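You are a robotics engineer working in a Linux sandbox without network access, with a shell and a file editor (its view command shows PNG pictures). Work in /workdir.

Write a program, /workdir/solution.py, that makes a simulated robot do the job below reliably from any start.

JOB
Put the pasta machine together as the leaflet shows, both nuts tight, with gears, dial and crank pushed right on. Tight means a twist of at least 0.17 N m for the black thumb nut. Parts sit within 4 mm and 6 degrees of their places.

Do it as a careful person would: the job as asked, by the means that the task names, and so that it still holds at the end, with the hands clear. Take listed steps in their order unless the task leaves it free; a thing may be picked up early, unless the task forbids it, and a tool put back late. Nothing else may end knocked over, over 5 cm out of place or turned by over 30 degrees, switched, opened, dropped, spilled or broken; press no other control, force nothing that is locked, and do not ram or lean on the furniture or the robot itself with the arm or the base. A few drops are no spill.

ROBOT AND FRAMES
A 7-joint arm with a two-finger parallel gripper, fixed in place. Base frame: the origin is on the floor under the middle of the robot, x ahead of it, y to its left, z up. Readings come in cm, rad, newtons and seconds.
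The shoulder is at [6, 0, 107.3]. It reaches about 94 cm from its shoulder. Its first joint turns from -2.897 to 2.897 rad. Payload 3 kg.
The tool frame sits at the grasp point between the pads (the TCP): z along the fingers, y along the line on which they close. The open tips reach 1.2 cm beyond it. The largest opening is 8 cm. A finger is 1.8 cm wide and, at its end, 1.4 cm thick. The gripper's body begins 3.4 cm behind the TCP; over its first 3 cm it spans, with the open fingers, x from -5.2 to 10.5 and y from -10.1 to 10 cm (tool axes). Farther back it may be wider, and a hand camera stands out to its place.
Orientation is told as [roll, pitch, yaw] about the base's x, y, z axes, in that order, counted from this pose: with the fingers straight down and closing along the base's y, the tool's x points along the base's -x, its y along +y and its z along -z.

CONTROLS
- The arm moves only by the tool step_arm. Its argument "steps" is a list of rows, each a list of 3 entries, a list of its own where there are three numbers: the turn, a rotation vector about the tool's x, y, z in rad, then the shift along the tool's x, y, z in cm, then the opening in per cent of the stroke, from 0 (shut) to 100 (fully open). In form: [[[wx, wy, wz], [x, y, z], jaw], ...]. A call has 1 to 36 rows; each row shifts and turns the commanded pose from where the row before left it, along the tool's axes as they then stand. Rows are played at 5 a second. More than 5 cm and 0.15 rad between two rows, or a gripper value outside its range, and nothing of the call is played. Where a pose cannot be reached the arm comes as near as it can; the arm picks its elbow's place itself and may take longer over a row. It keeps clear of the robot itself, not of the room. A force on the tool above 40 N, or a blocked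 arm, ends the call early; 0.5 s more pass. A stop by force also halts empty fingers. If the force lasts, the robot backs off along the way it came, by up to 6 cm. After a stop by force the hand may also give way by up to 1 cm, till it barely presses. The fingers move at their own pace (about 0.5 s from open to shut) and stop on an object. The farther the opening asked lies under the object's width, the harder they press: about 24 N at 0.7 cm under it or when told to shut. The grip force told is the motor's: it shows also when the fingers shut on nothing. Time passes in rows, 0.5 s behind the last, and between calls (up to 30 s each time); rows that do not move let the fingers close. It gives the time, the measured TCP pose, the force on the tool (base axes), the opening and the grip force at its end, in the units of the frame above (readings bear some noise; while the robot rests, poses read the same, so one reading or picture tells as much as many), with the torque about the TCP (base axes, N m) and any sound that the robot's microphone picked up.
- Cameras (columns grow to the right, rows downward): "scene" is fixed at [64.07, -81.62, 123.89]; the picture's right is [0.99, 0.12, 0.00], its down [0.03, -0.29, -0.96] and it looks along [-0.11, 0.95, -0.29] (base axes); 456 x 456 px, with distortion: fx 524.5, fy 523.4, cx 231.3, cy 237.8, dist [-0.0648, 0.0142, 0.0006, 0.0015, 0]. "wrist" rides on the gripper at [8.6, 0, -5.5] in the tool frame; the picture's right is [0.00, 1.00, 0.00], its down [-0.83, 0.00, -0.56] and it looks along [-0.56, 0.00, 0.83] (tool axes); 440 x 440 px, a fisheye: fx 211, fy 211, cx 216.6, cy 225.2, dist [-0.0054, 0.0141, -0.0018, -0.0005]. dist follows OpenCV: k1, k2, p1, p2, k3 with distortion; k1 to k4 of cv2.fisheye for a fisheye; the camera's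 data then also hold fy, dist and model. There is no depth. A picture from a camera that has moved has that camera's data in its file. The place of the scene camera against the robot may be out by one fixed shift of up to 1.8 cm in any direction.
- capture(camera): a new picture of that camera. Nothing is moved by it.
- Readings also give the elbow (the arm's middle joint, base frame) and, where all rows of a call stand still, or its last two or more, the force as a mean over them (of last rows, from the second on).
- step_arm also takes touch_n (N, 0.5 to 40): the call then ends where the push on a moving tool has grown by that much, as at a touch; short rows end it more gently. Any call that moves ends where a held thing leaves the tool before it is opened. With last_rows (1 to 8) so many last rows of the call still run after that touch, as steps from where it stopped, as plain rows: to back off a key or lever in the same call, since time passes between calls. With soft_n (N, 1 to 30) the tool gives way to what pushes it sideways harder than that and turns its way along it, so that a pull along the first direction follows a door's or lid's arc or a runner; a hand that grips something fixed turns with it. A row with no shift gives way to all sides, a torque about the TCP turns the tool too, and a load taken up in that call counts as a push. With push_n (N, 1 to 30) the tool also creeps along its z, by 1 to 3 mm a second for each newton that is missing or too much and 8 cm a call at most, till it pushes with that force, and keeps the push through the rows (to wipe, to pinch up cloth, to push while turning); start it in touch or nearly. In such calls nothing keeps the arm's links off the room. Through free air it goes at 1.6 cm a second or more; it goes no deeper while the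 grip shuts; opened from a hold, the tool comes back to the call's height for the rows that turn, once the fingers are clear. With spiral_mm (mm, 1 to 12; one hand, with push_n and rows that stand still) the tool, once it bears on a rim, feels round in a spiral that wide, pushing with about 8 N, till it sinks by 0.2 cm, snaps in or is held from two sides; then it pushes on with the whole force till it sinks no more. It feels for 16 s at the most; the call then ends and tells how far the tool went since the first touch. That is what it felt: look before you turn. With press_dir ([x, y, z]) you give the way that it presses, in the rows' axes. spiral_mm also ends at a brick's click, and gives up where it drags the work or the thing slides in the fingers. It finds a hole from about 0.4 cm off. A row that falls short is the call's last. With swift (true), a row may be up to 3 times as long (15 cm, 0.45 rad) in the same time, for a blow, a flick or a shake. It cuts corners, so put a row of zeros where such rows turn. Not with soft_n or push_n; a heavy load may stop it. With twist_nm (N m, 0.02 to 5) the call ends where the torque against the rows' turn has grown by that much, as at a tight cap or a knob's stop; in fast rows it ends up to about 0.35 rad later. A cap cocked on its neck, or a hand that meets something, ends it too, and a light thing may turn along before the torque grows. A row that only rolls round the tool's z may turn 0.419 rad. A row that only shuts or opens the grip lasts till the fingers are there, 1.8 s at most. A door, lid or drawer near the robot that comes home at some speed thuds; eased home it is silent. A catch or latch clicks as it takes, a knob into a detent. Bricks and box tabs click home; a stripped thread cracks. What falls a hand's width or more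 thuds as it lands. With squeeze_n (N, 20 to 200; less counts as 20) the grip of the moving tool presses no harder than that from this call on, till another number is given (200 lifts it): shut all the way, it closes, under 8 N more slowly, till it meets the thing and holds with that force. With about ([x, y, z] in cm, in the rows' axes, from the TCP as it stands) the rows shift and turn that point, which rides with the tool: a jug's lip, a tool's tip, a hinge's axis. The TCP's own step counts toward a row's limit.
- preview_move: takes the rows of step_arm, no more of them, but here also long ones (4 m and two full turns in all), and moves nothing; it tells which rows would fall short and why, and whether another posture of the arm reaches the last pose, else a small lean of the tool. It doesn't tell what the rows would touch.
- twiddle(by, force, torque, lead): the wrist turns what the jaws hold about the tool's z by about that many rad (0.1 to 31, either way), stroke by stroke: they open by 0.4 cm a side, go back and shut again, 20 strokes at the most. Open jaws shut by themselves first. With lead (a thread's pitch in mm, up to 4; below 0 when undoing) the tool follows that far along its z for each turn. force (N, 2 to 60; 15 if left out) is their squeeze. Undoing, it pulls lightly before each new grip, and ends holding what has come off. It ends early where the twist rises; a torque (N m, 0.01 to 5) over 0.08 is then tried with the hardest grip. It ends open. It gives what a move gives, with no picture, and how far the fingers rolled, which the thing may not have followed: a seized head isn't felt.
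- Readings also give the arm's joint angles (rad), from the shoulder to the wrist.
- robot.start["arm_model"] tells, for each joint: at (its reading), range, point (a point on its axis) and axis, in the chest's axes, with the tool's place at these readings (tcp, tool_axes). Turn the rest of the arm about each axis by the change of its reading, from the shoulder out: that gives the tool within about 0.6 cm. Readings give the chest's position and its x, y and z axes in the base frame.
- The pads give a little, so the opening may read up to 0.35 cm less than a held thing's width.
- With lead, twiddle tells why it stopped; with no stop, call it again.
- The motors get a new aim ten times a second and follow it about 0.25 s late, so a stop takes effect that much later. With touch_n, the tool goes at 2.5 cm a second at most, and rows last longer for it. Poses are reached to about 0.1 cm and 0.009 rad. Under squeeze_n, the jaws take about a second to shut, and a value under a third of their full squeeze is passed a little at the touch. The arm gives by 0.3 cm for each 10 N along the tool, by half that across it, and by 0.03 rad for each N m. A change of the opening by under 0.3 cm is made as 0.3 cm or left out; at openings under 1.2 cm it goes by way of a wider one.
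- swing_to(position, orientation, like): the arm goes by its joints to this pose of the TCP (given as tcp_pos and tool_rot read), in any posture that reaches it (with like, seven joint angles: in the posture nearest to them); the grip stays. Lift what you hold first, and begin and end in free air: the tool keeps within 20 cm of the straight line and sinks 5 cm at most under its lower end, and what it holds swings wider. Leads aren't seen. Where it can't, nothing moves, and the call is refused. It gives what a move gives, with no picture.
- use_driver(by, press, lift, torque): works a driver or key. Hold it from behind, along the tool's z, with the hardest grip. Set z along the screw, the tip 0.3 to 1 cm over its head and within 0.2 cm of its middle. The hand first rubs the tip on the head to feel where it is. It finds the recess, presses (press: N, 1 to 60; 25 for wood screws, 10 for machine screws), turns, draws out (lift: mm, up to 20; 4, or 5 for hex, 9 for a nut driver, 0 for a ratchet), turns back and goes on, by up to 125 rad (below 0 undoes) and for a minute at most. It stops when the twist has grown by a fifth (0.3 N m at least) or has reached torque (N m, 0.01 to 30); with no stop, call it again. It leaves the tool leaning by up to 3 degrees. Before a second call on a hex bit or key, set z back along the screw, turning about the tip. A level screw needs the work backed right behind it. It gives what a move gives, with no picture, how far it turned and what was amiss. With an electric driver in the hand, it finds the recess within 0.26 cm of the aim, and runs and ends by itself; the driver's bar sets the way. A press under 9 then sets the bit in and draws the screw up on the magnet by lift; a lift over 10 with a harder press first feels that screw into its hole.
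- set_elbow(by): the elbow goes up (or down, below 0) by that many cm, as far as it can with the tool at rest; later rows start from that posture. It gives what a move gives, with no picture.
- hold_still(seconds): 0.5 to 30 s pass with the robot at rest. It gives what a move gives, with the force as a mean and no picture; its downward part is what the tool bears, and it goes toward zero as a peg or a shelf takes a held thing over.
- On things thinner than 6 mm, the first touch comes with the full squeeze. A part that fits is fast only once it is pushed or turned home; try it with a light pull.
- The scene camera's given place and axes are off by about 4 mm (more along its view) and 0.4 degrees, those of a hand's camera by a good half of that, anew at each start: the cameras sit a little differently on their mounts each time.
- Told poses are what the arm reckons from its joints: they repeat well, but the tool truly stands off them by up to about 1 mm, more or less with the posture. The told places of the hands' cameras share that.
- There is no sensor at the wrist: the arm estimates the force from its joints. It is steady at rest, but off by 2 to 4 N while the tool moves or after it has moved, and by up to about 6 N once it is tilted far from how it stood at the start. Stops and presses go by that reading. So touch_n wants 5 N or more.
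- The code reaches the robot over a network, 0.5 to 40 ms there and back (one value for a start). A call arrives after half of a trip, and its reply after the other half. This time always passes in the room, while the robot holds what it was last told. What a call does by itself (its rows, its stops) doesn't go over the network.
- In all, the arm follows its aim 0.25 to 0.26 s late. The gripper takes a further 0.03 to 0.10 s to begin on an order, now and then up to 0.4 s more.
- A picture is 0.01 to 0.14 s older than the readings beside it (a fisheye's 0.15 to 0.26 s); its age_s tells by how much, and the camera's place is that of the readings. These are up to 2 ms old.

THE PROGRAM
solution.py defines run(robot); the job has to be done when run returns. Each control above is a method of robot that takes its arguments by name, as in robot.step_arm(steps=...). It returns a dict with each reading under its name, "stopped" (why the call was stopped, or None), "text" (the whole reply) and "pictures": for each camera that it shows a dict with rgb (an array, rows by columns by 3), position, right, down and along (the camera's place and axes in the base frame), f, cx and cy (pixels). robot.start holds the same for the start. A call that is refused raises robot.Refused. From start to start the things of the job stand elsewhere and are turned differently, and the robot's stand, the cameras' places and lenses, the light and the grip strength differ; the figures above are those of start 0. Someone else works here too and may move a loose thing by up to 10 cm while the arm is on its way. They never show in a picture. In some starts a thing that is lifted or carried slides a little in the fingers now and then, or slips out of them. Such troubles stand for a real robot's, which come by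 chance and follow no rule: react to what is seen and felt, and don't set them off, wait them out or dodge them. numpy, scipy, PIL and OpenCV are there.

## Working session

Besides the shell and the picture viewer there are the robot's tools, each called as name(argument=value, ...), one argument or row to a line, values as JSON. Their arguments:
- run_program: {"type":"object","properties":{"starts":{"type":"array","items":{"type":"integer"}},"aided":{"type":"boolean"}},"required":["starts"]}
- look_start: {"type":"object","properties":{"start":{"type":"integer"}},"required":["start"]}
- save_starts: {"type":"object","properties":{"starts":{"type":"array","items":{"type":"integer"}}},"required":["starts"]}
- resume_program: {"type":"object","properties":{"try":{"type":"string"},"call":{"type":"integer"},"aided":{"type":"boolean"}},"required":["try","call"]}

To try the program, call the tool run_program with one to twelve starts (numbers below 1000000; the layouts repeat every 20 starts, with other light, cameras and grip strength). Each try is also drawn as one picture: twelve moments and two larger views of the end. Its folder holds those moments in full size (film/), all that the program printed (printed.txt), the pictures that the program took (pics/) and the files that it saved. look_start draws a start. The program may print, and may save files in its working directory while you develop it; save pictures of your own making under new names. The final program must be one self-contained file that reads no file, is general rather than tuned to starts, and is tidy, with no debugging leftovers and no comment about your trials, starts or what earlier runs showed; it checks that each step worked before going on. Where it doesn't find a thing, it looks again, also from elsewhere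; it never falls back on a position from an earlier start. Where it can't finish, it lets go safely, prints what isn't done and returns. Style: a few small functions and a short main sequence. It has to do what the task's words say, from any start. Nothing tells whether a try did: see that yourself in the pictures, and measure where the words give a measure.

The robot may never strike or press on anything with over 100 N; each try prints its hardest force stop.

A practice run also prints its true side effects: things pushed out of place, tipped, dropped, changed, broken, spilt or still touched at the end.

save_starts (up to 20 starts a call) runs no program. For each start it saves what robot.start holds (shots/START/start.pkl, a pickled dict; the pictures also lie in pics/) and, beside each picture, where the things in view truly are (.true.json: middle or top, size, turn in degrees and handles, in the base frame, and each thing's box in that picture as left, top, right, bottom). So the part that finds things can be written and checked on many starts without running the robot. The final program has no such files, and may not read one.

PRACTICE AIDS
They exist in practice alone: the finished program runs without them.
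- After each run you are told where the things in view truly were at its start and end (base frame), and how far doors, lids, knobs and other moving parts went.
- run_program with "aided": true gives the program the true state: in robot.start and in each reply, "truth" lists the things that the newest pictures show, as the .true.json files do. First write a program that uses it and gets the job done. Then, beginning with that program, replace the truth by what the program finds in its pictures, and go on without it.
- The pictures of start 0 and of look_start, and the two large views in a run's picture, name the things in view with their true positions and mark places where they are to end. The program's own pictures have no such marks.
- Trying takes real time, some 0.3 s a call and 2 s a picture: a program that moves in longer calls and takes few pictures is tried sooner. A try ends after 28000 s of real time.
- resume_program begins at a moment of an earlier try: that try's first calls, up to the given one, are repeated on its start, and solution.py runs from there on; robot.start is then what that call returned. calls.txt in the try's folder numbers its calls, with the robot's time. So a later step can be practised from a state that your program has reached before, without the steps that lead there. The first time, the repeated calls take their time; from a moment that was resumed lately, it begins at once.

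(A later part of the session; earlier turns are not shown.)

```bash
cd /workdir; ls; ls src dev | head -100; wc src/*; cat src/a_geo.py src/b_parts.py
```

```text
__pycache__
dev
pics
runs
shots
solution.py
src
start0
v
dev:
D14.pkl
_state.py
arm1.py
base0.py
build.sh
cal9.pkl
cam.py
draw.py
ed.py
f1.pkl
f1.py
f2.pkl
f2.py
f3.py
f4.py
fit0.py
geo.py
hooks.py
lib.py
mont.py
o1.txt
o2.txt
ov.py
resume.sh
s1.py
show.sh
src_023
sum.sh
sv.py
sv_009_start16.pkl
sv_009_start2.pkl
sv_009_start8.pkl
sv_020_start22.pkl
sv_023_start25.pkl
sv_023_start30.pkl
sv_023_start41.pkl
sv_023_start56.pkl
t1.py
t10.py
t11.py
t12.py
t13.py
t14.py
t15.py
t16.py
t17.py
t18.py
t19.py
t2.py
t20.py
t21.py
t22.py
t23.py
t3.py
t4.py
t5.py
t6.py
t7.py
t8.py
t9.py
u1.py
u2.py
u3.py
x1.py
x2.py
x3.py
x4.py
x5.py
x6.py

src:
a_geo.py
b_parts.py
c_see.py
d_find.py
e_arm.py
f_plan.py
g_steps.py
h_job.py
i_work.py
z_main.py
  137   711  5494 src/a_geo.py
   99   705  5124 src/b_parts.py
  163  1182  9174 src/c_see.py
  200  1402 10857 src/d_find.py
  130   784  6311 src/e_arm.py
  129   903  6334 src/f_plan.py
   33   279  1685 src/g_steps.py
  169  1055  8952 src/h_job.py
  268  1535 13215 src/i_work.py
    9    63   544 src/z_main.py
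 1337  8619 67690 total
"""Assembles the pasta machine in the leaflet's order, guided by the wrist camera.

Lengths are in cm, angles in rad, forces in N. Poses are 4 x 4 matrices in the base frame.
"""
from contextlib import suppress
from dataclasses import dataclass
from functools import cached_property, lru_cache, partial
from itertools import product

import cv2
import numpy as np
from numpy.linalg import inv, norm
from scipy.spatial import ConvexHull
from scipy.spatial.transform import Rotation

X, Y, Z = np.eye(3)
DEGREE = np.pi / 180


class Setback(Exception):
    """A step did not work out."""


# ---------------------------------------------------------------- geometry

def unit(vectors):
    return vectors / (norm(vectors, axis=-1, keepdims=True) + 1e-12)


def dot(a, b):
    return (a * b).sum(-1)


def pose(place=(0, 0, 0), rotation=np.eye(3)):
    matrix = np.eye(4)
    matrix[:3, :3], matrix[:3, 3] = rotation, place
    return matrix


def turn(vector, place=(0, 0, 0)):
    """The pose that is turned by a rotation vector."""
    return pose(place, Rotation.from_rotvec(vector).as_matrix())


def rotvec(matrix):
    return Rotation.from_matrix(matrix[:3, :3]).as_rotvec()


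def tipping(start, end):
    """The shortest rotation vector from one direction to another."""
    return unit(np.cross(start + 1e-9 * Y, end)) * np.arccos(np.clip(start @ end, -1, 1))


def apply(matrix, points):
    return np.asarray(points) @ matrix[:3, :3].T + matrix[:3, 3]


def box(x, y, z):
    """Corners of a box; each span is a pair, or a half width about zero."""
    return np.array(list(product(*(span if np.ndim(span) else (-span, span) for span in (x, y, z)))), float)


def rod(axis, span, radius, at=(0, 0, 0)):
    """Corners of a cylinder along a coordinate axis."""
    angle = np.arange(24) * np.pi / 12
    ring = radius * (np.outer(np.cos(angle), np.roll(axis, 1)) + np.outer(np.sin(angle), np.roll(axis, 2)))
    return np.vstack([ring + axis * end + at for end in span])


def mirrored(corners, *axes):
    pieces = [corners]
    for axis in axes:
        pieces += [piece * (1 - 2 * axis) for piece in pieces]
    return pieces


class Solid:
    """A union of convex pieces, with points sampled along its edges."""

    def __init__(self, *pieces, spacing=0.25):
        hulls = [ConvexHull(piece) for piece in pieces]
        planes = [np.unique(hull.equations.round(6) + 0.0, axis=0) for hull in hulls]
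        self.pieces, self.corners = pieces, np.vstack(pieces)
        self.radius = norm(self.corners, axis=1).max()
        self.planes = np.vstack(planes)
        self.first = np.cumsum([0] + [len(each) for each in planes[:-1]])
        edges = np.array([row for hull in hulls for row in self.sample(hull, spacing)]).transpose(1, 0, 2)
        point, _, one, two = edges
        buried = np.maximum(self.depth(point + 0.02 * one - 0.01 * two), self.depth(point + 0.02 * two - 0.01 * one))
        self.edges = edges[:, buried < 0]
        self.skin = np.vstack([self.corners, self.edges[0, ::2]])

    @staticmethod
    def sample(hull, spacing):
        """Yields points on a hull's edges, each with the edge's direction and its two faces' normals."""
        for face, others in enumerate(hull.neighbors):
            for corner, other in enumerate(others):
                one, two = hull.equations[[face, other], :3]
                if face < other and one @ two < 0.9999:
                    a, b = hull.points[np.delete(hull.simplices[face], corner)]
                    count = max(1, round(norm(b - a) / spacing))
                    yield from ([a + (b - a) * (n + 0.5) / count, unit(b - a), one, two] for n in range(count))

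    def depth(self, points):
        """How deep points lie inside (negative: outside)."""
        height = self.planes[:, :3] @ points.T + self.planes[:, 3:]
        return -np.maximum.reduceat(height, self.first).min(0)

    def hides(self, eye, points):
        """Which points are hidden from the eye."""
        slope = self.planes[:, :3] @ (points - eye).T + 1e-12
        crossing = -(self.planes[:, :3] @ eye + self.planes[:, 3] + 0.01)[:, None] / slope
        enter = np.maximum.reduceat(np.where(slope < 0, crossing, 0), self.first)
        leave = np.minimum.reduceat(np.where(slope > 0, crossing, 1), self.first)
        return (enter < leave).any(0)

    def outline(self, eye):
        """The edge points that the eye sees, their directions, and which lie on a silhouette."""
        point, tangent, one, two = self.edges
        sees_one, sees_two = dot(eye - point, one) > 0, dot(eye - point, two) > 0
        keep = np.where(dot(one, two) > 0.9, sees_one ^ sees_two, sees_one | sees_two)
        keep[keep] = ~self.hides(eye, point[keep])
        return point[keep], tangent[keep], (sees_one ^ sees_two)[keep]


@lru_cache(None)
def hand(width, whole=True):
    """The gripper in the tool frame; the whole of it includes the camera and the wrist."""
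    half = width / 2
    pad = np.vstack([box(0.9, (half, half + 1.35), [1.2]), box(0.9, (half, half + 1.6), [-0.6])])
    knuckle = np.vstack([box(1.05, (half + 0.25, half + 1.65), [-0.6]), box(1.05, (half + 0.25, half + 2.8), (-2.2, -3.4))])
    front = [*mirrored(pad, Y), *mirrored(knuckle, Y), np.vstack([box(1.85, 10.1, (-3.4, -4)), box(2.4, 10.1, (-9, -10))])]
    rest = [box((-5.2, -2), 1.7, (-4.6, -10)), box((7.7, 10.5), 1.4, (-4.7, -8)),
            box((2, 7.7), 1.4, (-6.5, -10)), box(5, 5, (-10.5, -30))]
    return Solid(*front, *rest * whole, spacing=0.5)


# ---------------------------------------------------------------- the parts

TABLE, BOARD = 74.5, 75.3
STUDS = [(7.8, -4.1, 0), (-7.8, 4.1, 0)]
FLANGES = mirrored(box((0.55, 0.82), (2.72, 3.57), 1.23), X, Y)
BEARING = [box(0.55, 2.98, (-1.23, 0.78)), box(0.55, 0.83, (0.78, 1.23)),
           *mirrored(box(0.55, (1.87, 2.98), (0.78, 1.23)), Y), *FLANGES]
EDGE_PINCHES = [((0, 0, 0), Z, 2.46), *(((x, 0, 0.3), Y, 7.2) for x in (0, -0.4, 0.4))]
HALF_TURN = [pose(), turn(Z * np.pi)]


def spun(axis, step=15):
    return [turn(axis * angle * DEGREE) for angle in range(0, 360, step)]


@dataclass(eq=False)
class Kind:
    """A sort of part: how it looks, how it may lie and where it may be pinched."""
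    name: str
    colour: str
    shape: Solid
    pinches: tuple = ()         # each a point, the closing direction and the width
    ups: tuple = (Z,)           # its directions that may point up at rest, the usual one first
    twins: tuple = (pose(),)    # the turns that make no difference to it
    base: float = 0             # how high over the table it comes, if it comes level
    fixture: tuple = ()         # the stand that it comes on


@dataclass(eq=False)
class Thing:
    kind: Kind
    pose: np.ndarray
    score: float = 0

    @property
    def shape(self):
        return self.kind.shape

    @property
    def place(self):
        return self.pose[:3, 3]

    @property
    def bottom(self):
        return apply(self.pose, self.shape.corners)[:, 2].min()

    @property
    def tilt(self):
        """How far it is from upright."""
        return np.arccos(min(1, max((self.pose @ twin)[2, 2] for twin in self.kind.twins)))


FRAME = Kind("frame", "red", Solid(
    box(9.96, 6.44, (0.11, 1.2)), *mirrored(box((7.32, 8.28), 4.97, (1.2, 5)), X),
    *mirrored(np.vstack([box((7.32, 8.28), (3.06, 4.97), (5, 9.75)), box((7.32, 8.28), (3.2, 4.97), (9.75, 10.01))]), X, Y),
    *(rod(Z, (10.01, 12.05), 0.3, stud) for stud in STUDS),
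    *mirrored(box((6.64, 7.32), (1.25, 1.5), (3.65, 4.78)), X, Y),
    *mirrored(box((6.64, 7.32), (2.1, 2.36), (3.65, 4.78)), X, Y)))
CATCHER = Kind("flour catcher", "grey", Solid(
    box(6.38, 4.96, (0, 0.15)), *mirrored(box(6.38, (4.83, 4.96), (0.15, 1.55)), Y),
    *mirrored(box((6.25, 6.38), 4.83, (0.15, 1.55)), X), box(1.45, (-5.58, -4.96), (0.4, 2.57))),
    [((0, -5.22, 1.5), Y, 0.75), ((0, 4.92, 1.25), Y, 0.15), ((3.2, -4.92, 1.25), Y, 0.15), ((-3.2, -4.92, 1.25), Y, 0.15)],
    base=0.8)
WIPER = Kind("wiper", "yellow", Solid(box(7.2, 0.2, 1.1)),
             [((x, 0, 0.7), Y, 0.4) for x in (0, -2.5, 2.5, -5, 5)], base=0.8, fixture=[box(5, 0.7, (-1.1, -0.3))])
LOWER = Kind("lower bearing", "black", Solid(*BEARING, spacing=0.15),
             [((0, 0, 0.6), X, 1.1), *EDGE_PINCHES], (Z, X, -X, -Z), HALF_TURN)
UPPER = Kind("upper bearing", "white", Solid(*(piece * (1, 1, -1) for piece in BEARING), spacing=0.15),
             [((0, 0, 0.85), X, 1.1), *EDGE_PINCHES], (Z, X, -X, -Z), HALF_TURN)
ROLLER = Kind("roller", "grey", Solid(rod(X, (-6.8, 6.8), 1.25), rod(X, (-11, 11), 0.4), spacing=0.35),
              [((0, 0, 0), Y, 2.5)], twins=spun(X), base=1.15,
              fixture=mirrored(box((4.2, 5.6), 1.4, (-1.65, -0.7)), X))
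COVER = Kind("cover", "grey", Solid(
    *mirrored(box((6.82, 8.8), 5.1, 0.3), X), *mirrored(box(6.82, (1.3, 2.6), 0.3), Y),
    *mirrored(box((5.57, 6.82), 1.3, 0.3), X), *(rod(Z, (-0.3, 0.33), 0.38, stud) for stud in STUDS)),
    [((0, 0, 0), Y, 5.2), ((0, 0, 0.2), Y, 5.2), ((0, 0, -0.2), Y, 5.2)], (Z, -Z), base=1.6)
NUT = Kind("thumb nut", "black", Solid(
    rod(Z, (-0.16, 0.8), 1.28), rod(Z, (-0.8, -0.16), 0.65), rod(Z, (0, 0.83), 0.36), spacing=0.15),
    [((0, 0, 0.3), Y, 2.55), ((0, 0, -0.1), Y, 2.55)], (Z, X, -Z), spun(Z))
HOPPER = Kind("hopper", "red", Solid(
    *mirrored(box(5.5, (2.12, 2.4), (0.19, 1.9)), Y),
    *mirrored(np.vstack([box(5.5, (2.12, 2.4), (0.18, 0.19)), box(5.5, (0.7, 1.38), (-1.25, -1.24))]), Y),
    *mirrored(np.vstack([box((5.22, 5.5), 2.12, (0.19, 1.9)), box((5.22, 5.5), 0.7, (-1.9, -1.24))]), X),
    *mirrored(box(5.5, (0.7, 0.92), (-1.9, -1.24)), Y)),
    [((0, 0, 1.3), Y, 4.8), ((5.36, 0, 1.3), X, 0.28), ((-5.36, 0, 1.3), X, 0.28)], base=0.8)
GEAR = Kind("gear", "brass", Solid(
    rod(X, (-1.1, 0.1), 1.28), rod(X, (0.1, 1.1), 0.75), rod(X, (-1.13, 1.13), 0.43), spacing=0.15),
    [((1.25, 0, 0), Y, 1.5), ((-0.3, 0, 0), Y, 2.55)], (Z, X, -X), spun(X), 1.12, [box((-1.1, 0.1), 1.3, (-1.65, -0.8))])
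DIAL = Kind("dial", "blue", Solid(rod(X, (-1.4, 1.4), 1.6), rod(X, (0, 1.43), 0.48), spacing=0.15),
            [((-0.2, 0, 0), Y, 3.2)], (Z, -X, X), spun(X), 1.1, [box(1, 1.6, (-1.9, -1))])
CRANK = Kind("crank", "plain", Solid(
    rod(X, (0.1, 3.87), 0.8), rod(X, (1.5, 3.9), 0.46), box((0.1, 0.6), (0, 5), 0.56),
    rod(X, (-3.85, 0.1), 0.77, (0, 4.8, 0)), spacing=0.15),
    [(point, spin[:3, 1], 1.57) for point in ((-1.3, 4.8, 0), (1.7, 0, 0)) for spin in spun(X)[:12]],
    (Z, unit(Z - 0.3 * Y), unit(Z + 0.3 * Y), -Z))
LAID_OUT = {CATCHER: 1, COVER: 1, ROLLER: 2, HOPPER: 1, DIAL: 1, CRANK: 1, WIPER: 2, GEAR: 2}
STREWN = {LOWER: 2, UPPER: 2, NUT: 2}
```

```bash
cd /workdir; cat src/c_see.py src/d_find.py
```

```text
# ---------------------------------------------------------------- seeing

MOUNT = pose((8.567, 0, -5.46), np.array([[0, 1, 0], unit(np.array([-0.827, 0, -0.562])),
                                          unit(np.array([-0.562, 0, 0.827]))]).T)


def ramp(value, zero, one):
    return np.clip((value - zero) / (one - zero), 0, 1)


class View:
    """A picture of the wrist camera, with the poses of the tool and the camera."""

    def __init__(self, picture, width, mount):
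        self.rgb = picture["rgb"].astype(np.float32)
        self.focal = np.array([picture["f"], picture["fy"]])
        self.middle = np.array([picture["cx"], picture["cy"]])
        self.bend = np.r_[picture["dist"][::-1], 1]
        axes = Rotation.from_matrix(np.transpose([picture["right"], picture["down"], picture["along"]]))
        self.tool = pose(picture["position"], axes.as_matrix()) @ inv(MOUNT)
        self.camera = self.tool @ mount
        self.hand = Thing(Kind("hand", "", hand(round(max(0, width - 0.1), 1), False)), self.tool)

    @property
    def eye(self):
        return self.camera[:3, 3]

    def project(self, points):
        local = (points - self.eye) @ self.camera[:3, :3]
        angle = np.arctan2(norm(local[..., :2], axis=-1), local[..., 2])
        return unit(local[..., :2]) * (angle * np.polyval(self.bend, angle ** 2))[..., None] * self.focal + self.middle

    @cached_property
    def colours(self):
        """For each colour how surely each pixel has it, judged against the wood in the picture."""
        rgb = cv2.GaussianBlur(self.rgb, (0, 0), 0.6) + 3
        red, green, blue = rgb.transpose(2, 0, 1)
        wood = (red > 1.6 * blue) & (green > 0.55 * red) & (green > 1.2 * blue) & (red > 90)
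        lit = wood & (red > 0.65 * np.percentile(red[wood], 95)) if wood.any() else ~wood
        red, green, blue = np.log(rgb / np.median(rgb[lit], 0)).transpose(2, 0, 1)
        greenish, bluish = green - red, blue - green
        neutral = ramp(greenish, -0.3, -0.1) * ramp(greenish, 0.55, 0.4)
        grey, black = ramp(bluish, 0.1, 0.25) * neutral, ramp(bluish - red, 0.6, 0.9) * neutral
        return {"red": ramp(greenish, -0.1, -0.35) * ramp(bluish, -0.3, -0.1), "blue": ramp(greenish, 0.35, 0.55),
                "black": np.maximum(black, 0.6 * grey * ramp(red, 0, -0.2)), "grey": grey * ramp(red, -0.9, -0.6),
                "white": grey * ramp(red, -0.45, -0.2), "brass": ramp(bluish, -0.15, -0.4),
                "yellow": ramp(1.5 * greenish - bluish, 0.12, 0.3), "plain": np.maximum(black, grey), "light": rgb.mean(-1),
                "wood": ramp(abs(bluish - 0.05), 0.25, 0.15) * neutral * ramp(red, -0.8, -0.6)}

    def sample(self, pixels, colour=None):
        image = self.colours[colour] if colour else self.rgb
        return cv2.remap(image, pixels.astype(np.float32), None, cv2.INTER_CUBIC)

    def covers(self, pixels):
        return (norm(pixels - self.middle, axis=-1) < 218) & (np.abs(pixels - 220).max(-1) < 214)

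    def sees(self, points, others):
        """Which points are in the picture and not behind the hand or other things."""
        keep = self.covers(self.project(points))
        sights = points - self.eye
        for other in [self.hand, *others]:
            offset = other.place - self.eye
            miss = offset - sights * np.clip(sights @ offset / dot(sights, sights), 0, 1)[:, None]
            near, back = keep & (norm(miss, axis=1) < other.shape.radius), inv(other.pose)
            if near.any():
                keep[near] = ~other.shape.hides(apply(back, self.eye), apply(back, points[near]))
        return keep

    def outline(self, shape, place, others):
        points, tangents, rim = shape.outline(apply(inv(place), self.eye))
        keep = self.sees(apply(place, points), others)
        return points[keep], tangents[keep], rim[keep]

    def edges(self, points, tangents, reach):
        """Pixel offsets to the picture's nearest edges, their change with each point, and their weights."""
        pixels = self.project(points)
        along = unit(self.project(points + 0.05 * tangents) - pixels)
        across = along[:, ::-1] * (1, -1)
        slopes = np.stack([dot(self.project(points + axis / 1000) - pixels, across) for axis in (X, Y, Z)], 1) * 1000
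        steps = np.arange(-round(3 * reach) - 2, round(3 * reach) + 3) / 2
        profile = sum(self.sample((pixels + k * along)[:, None] + steps[:, None] * across[:, None]) for k in (-1, 0, 1))
        change = norm(profile[:, 2:] - profile[:, :-2], axis=2) / 3
        before, peak, after, steps = change[:, :-2], change[:, 1:-1], change[:, 2:], steps[2:-2]
        merit = ((peak >= before) & (peak > after)) * np.sqrt(peak) * np.exp(-(steps / reach) ** 2)
        best = np.arange(len(merit)), merit.argmax(1)
        before, peak, after = before[best], peak[best], after[best]
        offsets = steps[best[1]] + np.clip((before - after) / np.minimum(before - 2 * peak + after, -1e-6), -1, 1) / 4
        return offsets, slopes, (merit[best] > 0) * peak ** 2 / (peak ** 2 + 144) / (1 + (2.5 * offsets / reach) ** 2) ** 2


def outlines(views, shape, place, others):
    pairs = [(view, view.outline(shape, place, others)) for view in views]
    return [(view, outline) for view, outline in pairs if len(outline[0]) > 8]


def edge_terms(view, outline, place, reach, *bases):
    """Edge offsets and weights of a placed outline, with their change under a small motion in each basis."""
    points = apply(place, outline[0])
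    offsets, slopes, weights = view.edges(points, outline[1] @ place[:3, :3].T, reach)
    columns = [part @ basis[:3, :3] for basis in bases for part in (slopes, np.cross(points - basis[:3, 3], slopes))]
    return np.hstack(columns), offsets, weights


def solve(terms, stiffness, drift):
    """One weighted least-squares step, held back toward zero drift."""
    change, offsets, weights = (np.concatenate(each) for each in zip(*terms))
    weighted = change.T * weights / 3
    return np.linalg.solve(weighted @ change + np.diag(stiffness), weighted @ offsets - stiffness * drift)


def fit(shape, start, views, others, spread, reach=0.5, basis=None):
    """Lays a shape's edges on the pictures. Returns its pose and the share of its silhouette that is seen.

    The spread is how far the start may be off: three shifts and three turns, in the basis.
    """
    basis = pose(start[:3, 3]) if basis is None else basis
    place, drift, seen = start, np.zeros(6), []
    for step, share in enumerate(np.linspace(1, 0, 8)):
        seen = seen if step % 4 else outlines(views, shape, place, others)
        if not seen:
            return start, 0.0
        pixels = [reach * view.focal[0] / norm(view.eye - start[:3, 3]) for view, _ in seen]
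        terms = [edge_terms(view, outline, place, 1.5 * max(1, far / 1.5) ** share, basis)
                 for (view, outline), far in zip(seen, pixels)]
        drift += solve(terms, np.array(spread, float) ** -2, drift)
        place = basis @ turn(drift[3:], drift[:3]) @ inv(basis) @ start
    rims = np.concatenate([outline[2] for _, outline in seen])
    change, _, weights = (np.concatenate(each)[rims] for each in zip(*terms))
    facing = unit(change[:, :3] @ basis[:2, :3].T)
    return place, np.trace(np.linalg.solve(facing.T @ facing + 2 * np.eye(2), facing.T * (weights > 0.12) @ facing)) / 2


def refit(thing, views, others, spread, slides, basis=None):
    """Follows a thing that may have moved: fits it from where it was and from slides off that, while they help."""
    basis = thing.pose if basis is None else basis
    thing.pose, thing.score = fit(thing.shape, thing.pose, views, others, spread, 0.3, basis)
    for _ in range(5):
        results = []
        for slide in [sign * move for move in np.diag(slides) if move.any() for sign in (1, -1)]:
            start = basis @ turn(slide[3:], slide[:3]) @ inv(basis) @ thing.pose
            place, score = fit(thing.shape, start, views, others, np.maximum(spread, abs(slide) / 2), 0.4, basis)
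            results.append((score - (0.12 if slide[3:].any() else 0.07), score, place))
        merit, score, place = max(results, key=lambda result: result[0])
        if merit < thing.score:
            break
        thing.pose, thing.score = place, score


def calibrate(place, views):
    """Finds the frame's pose and the camera's true mount together. Returns how well each view agrees, and the two."""
    mount = MOUNT
    for reach in np.geomspace(18, 1.5, 30):
        for view in views:
            view.camera = view.tool @ mount
        terms = [edge_terms(view, outline, place, reach, place, view.camera)
                 for view, outline in outlines(views, FRAME.shape, place, [])]
        error = inv(MOUNT) @ mount
        drift = np.r_[0, 0, place[2, 3] - TABLE, tipping(Z, place[:3, 2]) @ place[:3, :3], -error[:3, 3], -rotvec(error)]
        step = solve(terms, np.array([2, 2, 0.1, 0.003, 0.003, 0.2, 0.3, 0.3, 0.45] + [0.007] * 3) ** -2, drift)
        place, mount = place @ turn(step[3:6], step[:3]), mount @ turn(-step[9:], -step[6:9])
    return [fit(FRAME.shape, place, [view], [], [1e-3] * 6, 0.1)[1] for view in views], place, mount


# ---------------------------------------------------------------- finding

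CELL = 0.25


class Chart:
    """The colours of a square of the table from above, blended from views; near views count most."""

    def __init__(self, views, centre, half, floor=TABLE):
        steps = np.arange(-half, half, CELL)
        self.views, self.floor = views, floor
        self.grid = np.stack(np.meshgrid(centre[0] + steps, centre[1] + steps, floor + 2), -1)[:, :, 0]
        self.pixels = [view.project(self.grid) for view in views]
        rays = [self.grid - view.eye for view in views]
        weights = np.array([view.covers(pixels) * (unit(ray) @ view.tool[:3, 2] > 0.4) * (30 / norm(ray, axis=-1)) ** 8
                            for view, pixels, ray in zip(views, self.pixels, rays)], np.float32)
        self.weights = weights / (weights.sum(0) + 1e-6)

    def __getitem__(self, colour):
        return sum(weight * view.sample(pixels, colour)
                   for view, pixels, weight in zip(self.views, self.pixels, self.weights))

    @cached_property
    def on_table(self):
        """Which cells lie within the outline of the wood."""
        wood = cv2.morphologyEx((self["wood"] > 0.5).astype(np.uint8), cv2.MORPH_OPEN, np.ones((9, 9)))
        patches = cv2.findContours(wood, cv2.RETR_EXTERNAL, cv2.CHAIN_APPROX_SIMPLE)[0]
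        large = [patch for patch in patches if cv2.contourArea(patch) > max(map(cv2.contourArea, patches)) / 8]
        return cv2.fillConvexPoly(wood, cv2.convexHull(np.vstack(large)), 1) if large else wood + 1


def footprint(pieces, corner, size):
    """Convex pieces as seen from above, in a square of cells that begins at the corner."""
    inside = np.zeros((size, size), np.uint8)
    for piece in pieces:
        cv2.fillConvexPoly(inside, cv2.convexHull(((piece[:, :2] - corner) / CELL * 16).astype(np.int32)), 1, shift=4)
    return inside


def template(shape, attitude):
    """A filter that answers to a shape's footprint in one colour, with other colours round it."""
    half = int(shape.radius / CELL) + 8
    inside = footprint([piece @ attitude[:3, :3].T for piece in shape.pieces], -half * CELL, 2 * half + 1)
    gap = cv2.distanceTransform(1 - inside, cv2.DIST_L2, 3) * CELL
    around = (gap > 0.5) & (gap < 1.4)
    return (inside / inside.sum() - around / around.sum()).astype(np.float32)


def resting(kind, up, heading, place):
    """The kind's pose on a level surface at the place."""
    attitude = turn(Z * heading) @ turn(tipping(up, Z))
    return pose(place - Z * apply(attitude, kind.shape.corners)[:, 2].min()) @ attitude


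def levelled(thing):
    """A thing's pose, set exactly to rest if its small slant may be an error of sight."""
    slant = min((tipping(thing.pose[:3, :3] @ up, Z) for up in thing.kind.ups), key=norm)
    return turn(slant * (norm(slant) < 0.27 / thing.shape.radius), thing.place) @ pose(-thing.place) @ thing.pose


def guesses(kind, up, chart, others, count):
    """Yields the poses at which the kind's footprint matches the chart best."""
    colours = chart[kind.colour]
    headings = np.linspace(0, 2 * np.pi, 8 * int(2 + kind.shape.radius), endpoint=False)
    matches = np.array([cv2.filter2D(colours, -1, template(kind.shape, resting(kind, up, heading, 0)))
                        for heading in headings])
    known = [apply(other.pose, piece) for other in others for piece in other.shape.pieces]
    taken = footprint([piece for piece in known if piece[:, 2].max() > chart.floor + 1.5], chart.grid[0, 0, :2], len(colours))
    merit = matches.max(0) * chart.on_table * (1 - 0.65 * cv2.dilate(taken, np.ones((3, 3))))
    while count and merit.max() > 0.15:
        peak = np.unravel_index(merit.argmax(), merit.shape)
        merit[norm(chart.grid - chart.grid[peak], axis=-1) < 2.5] = 0
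        starts = [resting(kind, up, headings[matches[:, peak[0], peak[1]].argmax()] + extra, chart.grid[peak] + (lift - 2) * Z)
                  for extra in np.arange(0, 6.2, np.pi / 2 if kind.shape.radius < 3 else np.pi)
                  for lift in ([0] if kind is FRAME else [0.2, kind.base or 1.2])]
        if all(overlap(Thing(kind, starts[-1]), other) < 0.5 for other in others):
            count -= 1
            yield starts


def nearest(views, place, count=3):
    seeing = [view for view in views if view.covers(view.project(place))]
    return sorted(seeing, key=lambda view: norm(view.eye - place))[:count]


def tint(thing, views, others):
    """The share of a thing's picture that has its colour."""
    points = apply(thing.pose, np.vstack([0.3 * piece.mean(0) + 0.7 * piece for piece in thing.shape.pieces]))
    shares = [view.sample(view.project(points)[None], thing.kind.colour)[0][view.sees(points, others)] for view in views]
    return np.concatenate([[0], *shares]).mean()


def overlap(one, two):
    """How deep two things reach into each other (negative: the gap between them)."""
    gap = norm(one.place - two.place) - one.shape.radius - two.shape.radius
    if gap > 1:
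        return -gap
    return max(a.shape.depth(apply(inv(a.pose) @ b.pose, b.shape.skin)).max() for a, b in ((one, two), (two, one)))


def on_wood(thing, views):
    """The share of a ring round a thing that shows bare wood."""
    ring = apply(pose(np.r_[thing.place[:2], BOARD]), rod(Z, [0], thing.shape.radius + 1))
    return np.mean([view.sample(view.project(ring)[None], "wood") for view in views] or [0])


def examine(kind, start, views, others, facing):
    """Fits a part near a pose and scores it; it scores more the more it lies as it usually does."""
    views, rise = nearest(views, start[:3, 3]), Thing(kind, start).bottom - TABLE - kind.base
    lean = 0.15 if kind.shape.radius < 5 else 0.02
    spread = [0.5, 0.5, 0.5, lean, lean, 0.15]
    if level := kind.base and abs(rise) < 0.25 and start[2, 2] > 0.999:
        start, spread[2:5] = pose(-rise * Z) @ start, (0.06, 0.004, 0.004)
    thing = Thing(kind, *fit(kind.shape, start, views, others, spread, 0.6))
    on_frame = any(other.kind is FRAME and norm((other.place - thing.place)[:2]) < 11 for other in others)
    thing.score *= min(1, 0.3 + 1.4 * tint(thing, views, others)) * min(1, 0.5 + 0.3 * on_frame + 1.5 * on_wood(thing, views))
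    thing.score += 0.12 * level - max(0, TABLE - 0.2 - thing.bottom) - 0.02 * norm(tipping(thing.pose[2, :3], Z))
    thing.score -= 0.06 * (1 - thing.pose[:3, 0] @ facing) * (kind in LAID_OUT)
    return thing


def best(things):
    return max(things, key=lambda thing: thing.score)


def polish(thing, views, others, facing):
    """Fits again from poses round the thing's, for as long as that helps."""
    for step in (1.2, 0.5):
        for _ in range(3):
            moves = [move for way in (X, Y, Z, -X, -Y, -Z)
                     for move in (pose(step * way), turn(way * step / (1 + thing.shape.radius)))]
            starts = [thing.pose] + [thing.pose @ move for move in moves]
            before, thing = thing.score, best([thing] + [examine(thing.kind, start, views, others, facing)
                                                         for start in starts])
            if thing.score < before + 0.04:
                break
    return thing


def apart(thing, others):
    return all(overlap(thing, other) < 0.15 and norm(thing.place - other.place) > 1.5 for other in others)


def winners(matches, count, views, others, facing):
    """Polishes the best matches and picks good ones that lie apart from each other and from all known things."""
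    found, matches = [], sorted((thing for thing in matches if thing.score > 0.15), key=lambda thing: -thing.score)
    while len(found) < count and matches:
        rivals = [polish(thing, views, others + found, facing) for thing in matches[:4] if thing.score > matches[0].score - 0.25]
        good = [thing for thing in rivals if thing.score > 0.33 and apart(thing, others + found)]
        found += [best(good)] if good else []
        matches = [thing for thing in matches if apart(thing, found)] if good else matches[len(rivals):]
    return found


def search(kind, chart, others, facing, count=1, hints=(), enough=1):
    """The best matches for a kind in the chart. While they are poor, it tries again from shifted guesses."""
    groups = [starts for up in kind.ups for starts in guesses(kind, up, chart, others, count + 3)] + [[hint] for hint in hints]
    found = []
    for shifts in ([0 * X], rod(Z, [0], 0.9)[::4]):
        matches = [best(examine(kind, pose(shift) @ start, chart.views, others, facing) for start, shift in product(starts, shifts))
                   for starts in groups]
        found = winners(found + matches, count, chart.views, others, facing)
        if sum(thing.score > 0.68 for thing in found) >= enough:
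            break
    return found


def find_leaflet(chart, frame, parts):
    """The leaflet as an obstacle: a wall that leans back from the near edge of the largest white sheet."""
    local = apply(inv(frame.pose), chart.grid)
    paper = ((chart["white"] > 0.5) & (local[..., 1] > 10) & (abs(local[..., 0]) < 50)).astype(np.uint8)
    for part in parts:
        paper[norm(chart.grid - part.place, axis=-1) < part.shape.radius + 1.5] = 0
    sheets = cv2.findContours(cv2.morphologyEx(paper, cv2.MORPH_CLOSE, np.ones((5, 5))), cv2.RETR_EXTERNAL, 2)[0]
    if not sheets or max(map(cv2.contourArea, sheets)) * CELL ** 2 < 250:
        return []
    columns, rows = cv2.approxPolyDP(cv2.convexHull(max(sheets, key=cv2.contourArea)), 6, True)[:, 0].T
    corners = chart.grid[rows, columns] * (1, 1, 0) + Z * TABLE
    a, b = max(zip(corners, np.roll(corners, -1, 0)), key=lambda edge: (edge[1] - edge[0]) @ frame.pose[:3, 0])
    wall = np.vstack([box(norm(b - a) / 2 + 1, (0, 25), (0, 0.1)), box(norm(b - a) / 2 + 1, (16, 25), (28, 29))])
    return [Thing(Kind("leaflet", "white", Solid(wall, spacing=0.5)),
                  turn(Z * np.arctan2(*(b - a)[1::-1]), (a + b) / 2))]


def find_spots(chart, things):
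    """Bare, level places on the table between the things, at an easy reach; the best first."""
    disc = cv2.getStructuringElement(cv2.MORPH_ELLIPSE, (33, 33))
    light = cv2.GaussianBlur(np.log(chart["light"] + 10), (0, 0), 1)
    roughness = cv2.dilate(np.hypot(*np.gradient(light)), disc)
    bare = cv2.erode(cv2.GaussianBlur(chart["wood"], (0, 0), 2), disc)
    hull = ConvexHull(np.vstack([apply(thing.pose, thing.shape.corners) for thing in things])[:, :2])
    outside = (chart.grid[..., :2] @ hull.equations[:, :2].T + hull.equations[:, 2]).max(-1)
    cost = 15 * roughness - bare + abs(norm(chart.grid[..., :2] - SHOULDER[:2], axis=-1) - 48) / 40 + 9 * (outside > 0)
    spots = []
    for _ in range(5):
        spots.append(chart.grid[np.unravel_index(cost.argmin(), cost.shape)] * (1, 1, 0) + TABLE * Z)
        cost[norm(chart.grid - spots[-1], axis=-1) < 7] = np.inf
    return spots
```

```bash
cd /workdir; cat src/e_arm.py src/f_plan.py
```

```text
# ---------------------------------------------------------------- moving

SHOULDER = np.array([6, 0, 107.3])
DOWN = pose(rotation=np.diag([-1.0, 1, -1]))
OVERHEAD = TABLE + 15.2     # above this the hand clears all things but the leaflet
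TOUCH = 8


def polar(tool):
    """A tool pose as range, bearing, height, wrist roll and lean; straight lines in these suit the arm."""
    x, y, z = tool[:3, 3] - SHOULDER
    bearing, lean = np.arctan2(y, x), tipping(-Z, tool[:3, 2])
    heading = rotvec(turn(-lean) @ tool @ DOWN)[2]
    roll = (heading - bearing + 0.75 * np.pi) % (2 * np.pi) - 0.75 * np.pi
    return np.r_[np.hypot(x, y), bearing, z, roll, apply(turn(-Z * bearing), lean)]


def cartesian(values):
    span, bearing, z, roll = values[:4]
    return turn(Z * bearing, SHOULDER) @ turn(values[4:], (span, 0, z)) @ turn(Z * roll) @ DOWN


def divided(poses, stride):
    """The path through the poses in steps that one row may take."""
    path = [poses[0]]
    for start, end in zip(poses, poses[1:]):
        move = inv(start) @ end
        shift, spin = move[:3, 3], rotvec(move)
        count = int(max(norm(shift) / stride, norm(spin) / 0.14)) + 1
        path += [start @ turn(spin * share, shift * share) for share in np.arange(1, count + 1) / count]
    return path


class Arm:
    """Moves the tool and the fingers, and keeps the newest readings."""

    def __init__(self, robot):
        self.robot, self.mount, self.bias = robot, MOUNT, np.zeros(3)
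        self.read(robot.start)
        self.opening = self.width

    def read(self, reply, aim=None):
        """Takes in a reply. The aim is the commanded pose, which the tool misses by a little."""
        attitude = Rotation.from_euler("xyz", reply["tool_rot"]).as_matrix()
        self.tool = self.aim = pose(reply["tcp_pos"] + self.bias, attitude) @ DOWN
        self.reply, self.width = reply, reply["width"]
        if aim is not None and not reply["stopped"] and norm((miss := inv(aim) @ self.tool)[:3, 3]) < 0.35:
            self.aim = aim @ turn(rotvec(miss) / 4, miss[:3, 3] / 4)
        return reply["stopped"]

    def look(self):
        view = View(self.robot.capture(camera="wrist")["pictures"]["wrist"], self.width, self.mount)
        offset = view.tool[:3, 3] - self.tool[:3, 3]
        self.bias, self.tool, self.aim = self.bias + offset, view.tool, pose(offset) @ self.aim
        return view

    def follow(self, poses, stride=4.0, **options):
        """Moves through the poses and comes to rest. Returns why it was stopped, if it was."""
        path = divided([self.aim, *poses, poses[-1], poses[-1]], stride)
        for first in range(0, len(path) - 1, 36):
            stretch = path[first:first + 37]
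            moves = [inv(start) @ end for start, end in zip(stretch, stretch[1:])]
            rows = [[rotvec(move).tolist(), move[:3, 3].tolist(), min(100, self.opening / 0.08)] for move in moves]
            if stopped := self.read(self.robot.step_arm(steps=rows, **options), stretch[-1]):
                return stopped

    def screw(self, angle, torque):
        """Turns a nut between the fingers. Returns whether it came to bear the torque."""
        stopped = self.read(self.robot.twiddle(by=angle, force=30, torque=torque, lead=1))
        self.opening = self.width
        return "twist" in (stopped or "")

    def grope(self, direction):
        """Presses on lightly and feels round in a spiral till what it holds slips in."""
        self.follow([self.aim], push_n=8, spiral_mm=4, press_dir=(direction @ self.tool[:3, :3]).tolist())
        self.aim = self.tool

    def feel(self, goal, force=TOUCH, stride=1.0):
        """Moves straight on till it arrives or touches. Returns how far short it is."""
        self.follow([goal], stride, touch_n=force)
        return norm(goal[:3, 3] - self.tool[:3, 3])

    def ease(self, goal, via=()):
        """Moves slowly on till it arrives or touches, and slower still at the end."""
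        way = unit(goal[:3, 3] - self.aim[:3, 3])
        self.follow([*via, *(pose(-share * way) @ goal for share in np.arange(0.9, -0.01, -0.15))], 0.3, touch_n=TOUCH)

    def reach(self, goal):
        if self.feel(goal) > 0.4 and (self.reply["stopped"] or self.feel(goal) > 0.4):
            raise Setback("something is in the way")

    def shift(self, vector):
        return self.feel(pose(vector) @ self.aim, 25)

    def jaws(self, opening):
        self.opening = float(opening)
        self.follow([self.aim] * 3)

    def straighten(self, points):
        """Points down from high up, and undoes a twist of the upper arm, which would bring the first joint to its stop."""
        span, bearing, _, roll = polar(self.tool)[:4]
        upright = cartesian(np.r_[span, bearing, 0, roll, 0, 0, 0])
        upright[2, 3] = OVERHEAD + 5 - (points @ upright[2, :3]).min()
        self.cross(upright, points)
        like = [bearing, 0, 0, self.reply["joint angles"][3], 0, 1, -roll]
        with suppress(self.robot.Refused):
            self.read(self.robot.swing_to(position=self.reply["tcp_pos"], orientation=self.reply["tool_rot"], like=like))

    def cross(self, goal, points):
        """Goes up and across till it is over the goal. Returns whether it got there."""
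        start, end = polar(self.tool), polar(goal)
        size = abs(end - start) @ (1 / 4, 20, 1 / 4, 7.5, 7.5, 7.5, 7.5)
        arc = [cartesian(start + (end - start) * share) for share in np.linspace(0, 1, int(size / 1.3) + 2)]
        height = max(OVERHEAD - (points @ tool[2, :3]).min() for tool in arc)
        arc = [pose(Z * max(0, height - tool[2, 3])) @ tool for tool in arc]
        if stopped := self.follow(arc):
            raise Setback(stopped)
        return norm(arc[-1][:3, 3] - self.tool[:3, 3]) < 1 and norm(rotvec(inv(arc[-1]) @ self.tool)) < 0.1

    def travel(self, goal, load=np.zeros((0, 3))):
        """Goes up, across and gently down to the goal; the load is the corners of what it holds."""
        points = np.vstack([hand(8).corners, load])
        if abs(self.reply["joint angles"][2]) > 0.7 or not self.cross(goal, points):
            self.straighten(points)
            if not self.cross(goal, points):
                raise Setback("the arm can't get there")
        if norm(goal[:3, 3] - self.tool[:3, 3]) > 1:
            self.reach(goal)


# ---------------------------------------------------------------- choosing grips

TIGHT = 0.07    # the least free space that the hand may have


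@dataclass(eq=False)
class Grip:
    tool: np.ndarray    # the tool's pose in the part's frame
    width: float
    cost: float


@dataclass
class Plan:
    grip: Grip
    start: np.ndarray   # the part's pose now, or a twin of it
    end: np.ndarray     # the part's pose when let go
    room: float         # the free space round the fingers at the start


def gripper(tool, width):
    return Thing(Kind("hand", "", hand(round(width, 1))), tool)


@lru_cache(None)
def grips(kind):
    """All ways to pinch a part without touching the rest of it."""
    found, part = [], Thing(kind, pose())
    for (point, across, width), spin, flip, bite in product(kind.pinches, spun(Y), HALF_TURN, (0.9, 0.6, 0.4)):
        tool = turn(tipping(Y, across), point) @ spin @ flip @ pose(Z * (bite - 1.2))
        unusual = 0.05 * norm(np.subtract(point, kind.pinches[0][0])) + 0.3 * (width != kind.pinches[0][2])
        if overlap(gripper(tool, width + 0.3), part) < -TIGHT:
            found.append(Grip(tool, width, unusual + 1.2 * (0.9 - bite) ** 2))
    return found


def effort(tools):
    """How awkward tool poses are for the arm; endless where it can't take them or the camera would hang too low."""
    place, x, z = tools[..., :3, 3] - SHOULDER, tools[..., :3, 0], tools[..., :3, 2]
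    outward = unit(place * (1, 1, 0))
    ahead = unit(outward - z * dot(outward, z)[..., None])
    wrist = place - 20.7 * z - 8.8 * ahead
    stretch, span = norm(wrist, axis=-1), norm(wrist[..., :2], axis=-1)
    dip = np.arctan2(-wrist[..., 2], span) + np.arccos(np.clip((stretch + 478 / stretch) / 78.6, -1, 1)) - 0.21
    bend = -np.sin(dip) * dot(z, outward) - np.cos(dip) * z[..., 2]
    roll = (np.arctan2(dot(np.cross(ahead, x), z), -dot(ahead, x)) + 0.75 * np.pi) % (2 * np.pi) - np.pi
    sideways, lean = abs(dot(z, np.cross(Z, outward))), np.arccos(np.clip(-z[..., 2], -1, 1))
    margin = np.min([(71.5 - stretch) / 6, (span - 18) / 10, (bend + 0.05 + 0.4 * sideways) / 0.3,
                     (2.8 - abs(roll) - 0.5 * sideways) / 0.6], 0)
    sighted = tools[..., 2, :3] @ MOUNT[:3, 3] > -2.6
    return np.where((margin > 0) & (lean < 1.15) & sighted, lean ** 2 + 0.6 * np.maximum(0, 1 - margin) ** 2, np.inf)


def headroom(tools, width, floor):
    """How far the opened hand stays over the floor with its fingers, and over the boards with the rest."""
    corners = hand(round(width + 0.6, 1)).corners
    heights = tools[..., 2, :3] @ corners.T + tools[..., 2, 3:]
    return (heights - np.where(corners[:, 2] > -1, floor - 0.1, BOARD)).min(-1)


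def room(tool, width, way, obstacles, floor):
    """The least free space round the opened hand at a pose, as it draws back, and along a way."""
    least = min(1, headroom(tool, width, floor))
    near = [other for other in obstacles if norm(other.place - tool[:3, 3]) < other.shape.radius + 18]
    for shift, other in product((0 * Z, -1.5 * tool[:3, 2], way / 2, way, -4 * tool[:3, 2]), near):
        if least > TIGHT:
            least = min(least, -overlap(gripper(pose(shift) @ tool, width + 0.6), other))
    return least


def cheapest(estimates, actual):
    """The lowest actual cost with its details, trying only options whose low estimate could win."""
    lowest = (np.inf,)
    for number in np.argsort(estimates):
        if estimates[number] >= lowest[0]:
            break
        lowest = min(lowest, actual(number), key=lambda option: option[0])
    return lowest


def roomiest(grip, places, efforts, way, obstacles, floor):
    """Of the part's poses the one that is best to reach with a grip, with its cost and free space."""
    def actual(number):
        free = room(places[number] @ grip.tool, grip.width, way, obstacles, floor)
        return efforts[number] + (0.05 / free - 0.05 if free > TIGHT else np.inf), places[number], free
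    return cheapest(efforts, actual)


def plan(part, ends, fees, way, obstacles):
    """The best grip that can both take the part and leave it at one of the end poses, or None."""
    options = grips(part.kind)
    starts, ends, floor = part.pose @ np.array(part.kind.twins), np.array(ends), min(BOARD, part.bottom)
    held = np.array([grip.tool for grip in options])[:, None]
    under_start, under_end = (np.array([headroom(places @ grip.tool, grip.width, height) for grip in options])
                              for places, height in ((starts, floor), (ends, TABLE)))
    taking = np.where(under_start > TIGHT, effort(starts @ held) + 0.4 * (under_start + floor < BOARD + 0.1), np.inf)
    leaving = np.where(under_end > TIGHT, effort(ends @ held) + fees, np.inf)

    def actual(number):
        grip = options[number]
        take = roomiest(grip, starts, taking[number], 3 * Z, obstacles, floor)
        leave = roomiest(grip, ends, leaving[number], way, obstacles, TABLE) if take[0] < np.inf else take
        return (grip.cost + take[0] + leave[0], Plan(grip, take[1], leave[1], take[2])) if leave[0] < np.inf else leave

    choice = cheapest(taking.min(1) + leaving.min(1) + [grip.cost for grip in options], actual)
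    return choice[1] if choice[0] < np.inf else None


def pusher(point, direction, gap, obstacles):
    """The best pose of the nearly shut hand whose tips touch a point from a direction, or None."""
    tips = box(0.9, gap / 2 + 1.4, [1.2])
    slant, side = tipping(-Z, direction), unit(np.cross(direction, Z + 0.01 * X))
    level = turn(Z * np.arctan2(side[1], side[0]))
    tools = []
    for share, sway, roll in product((0.17, 0.33, 0.5, 0.67), (0, -0.3, 0.3), spun(Z, 90)):
        tool = turn(slant * share) @ turn(np.cross(side, Z) * sway) @ level @ roll @ DOWN
        corners = apply(tool, tips)
        leading = corners[corners @ direction > (corners @ direction).max() - 0.01].mean(0)
        tools.append(pose(point - leading + 0.4 * (tool[:3, 2] - direction * (tool[:3, 2] @ direction))) @ tool)
    efforts = effort(np.array(tools))

    def actual(number):
        free = room(tools[number], gap - 0.6, -2 * direction, obstacles, TABLE)
        return efforts[number] + (0.05 / free if free > TIGHT else np.inf), tools[number]

    choice = cheapest(efforts, actual)
    return choice[1] if choice[0] < np.inf else None
```

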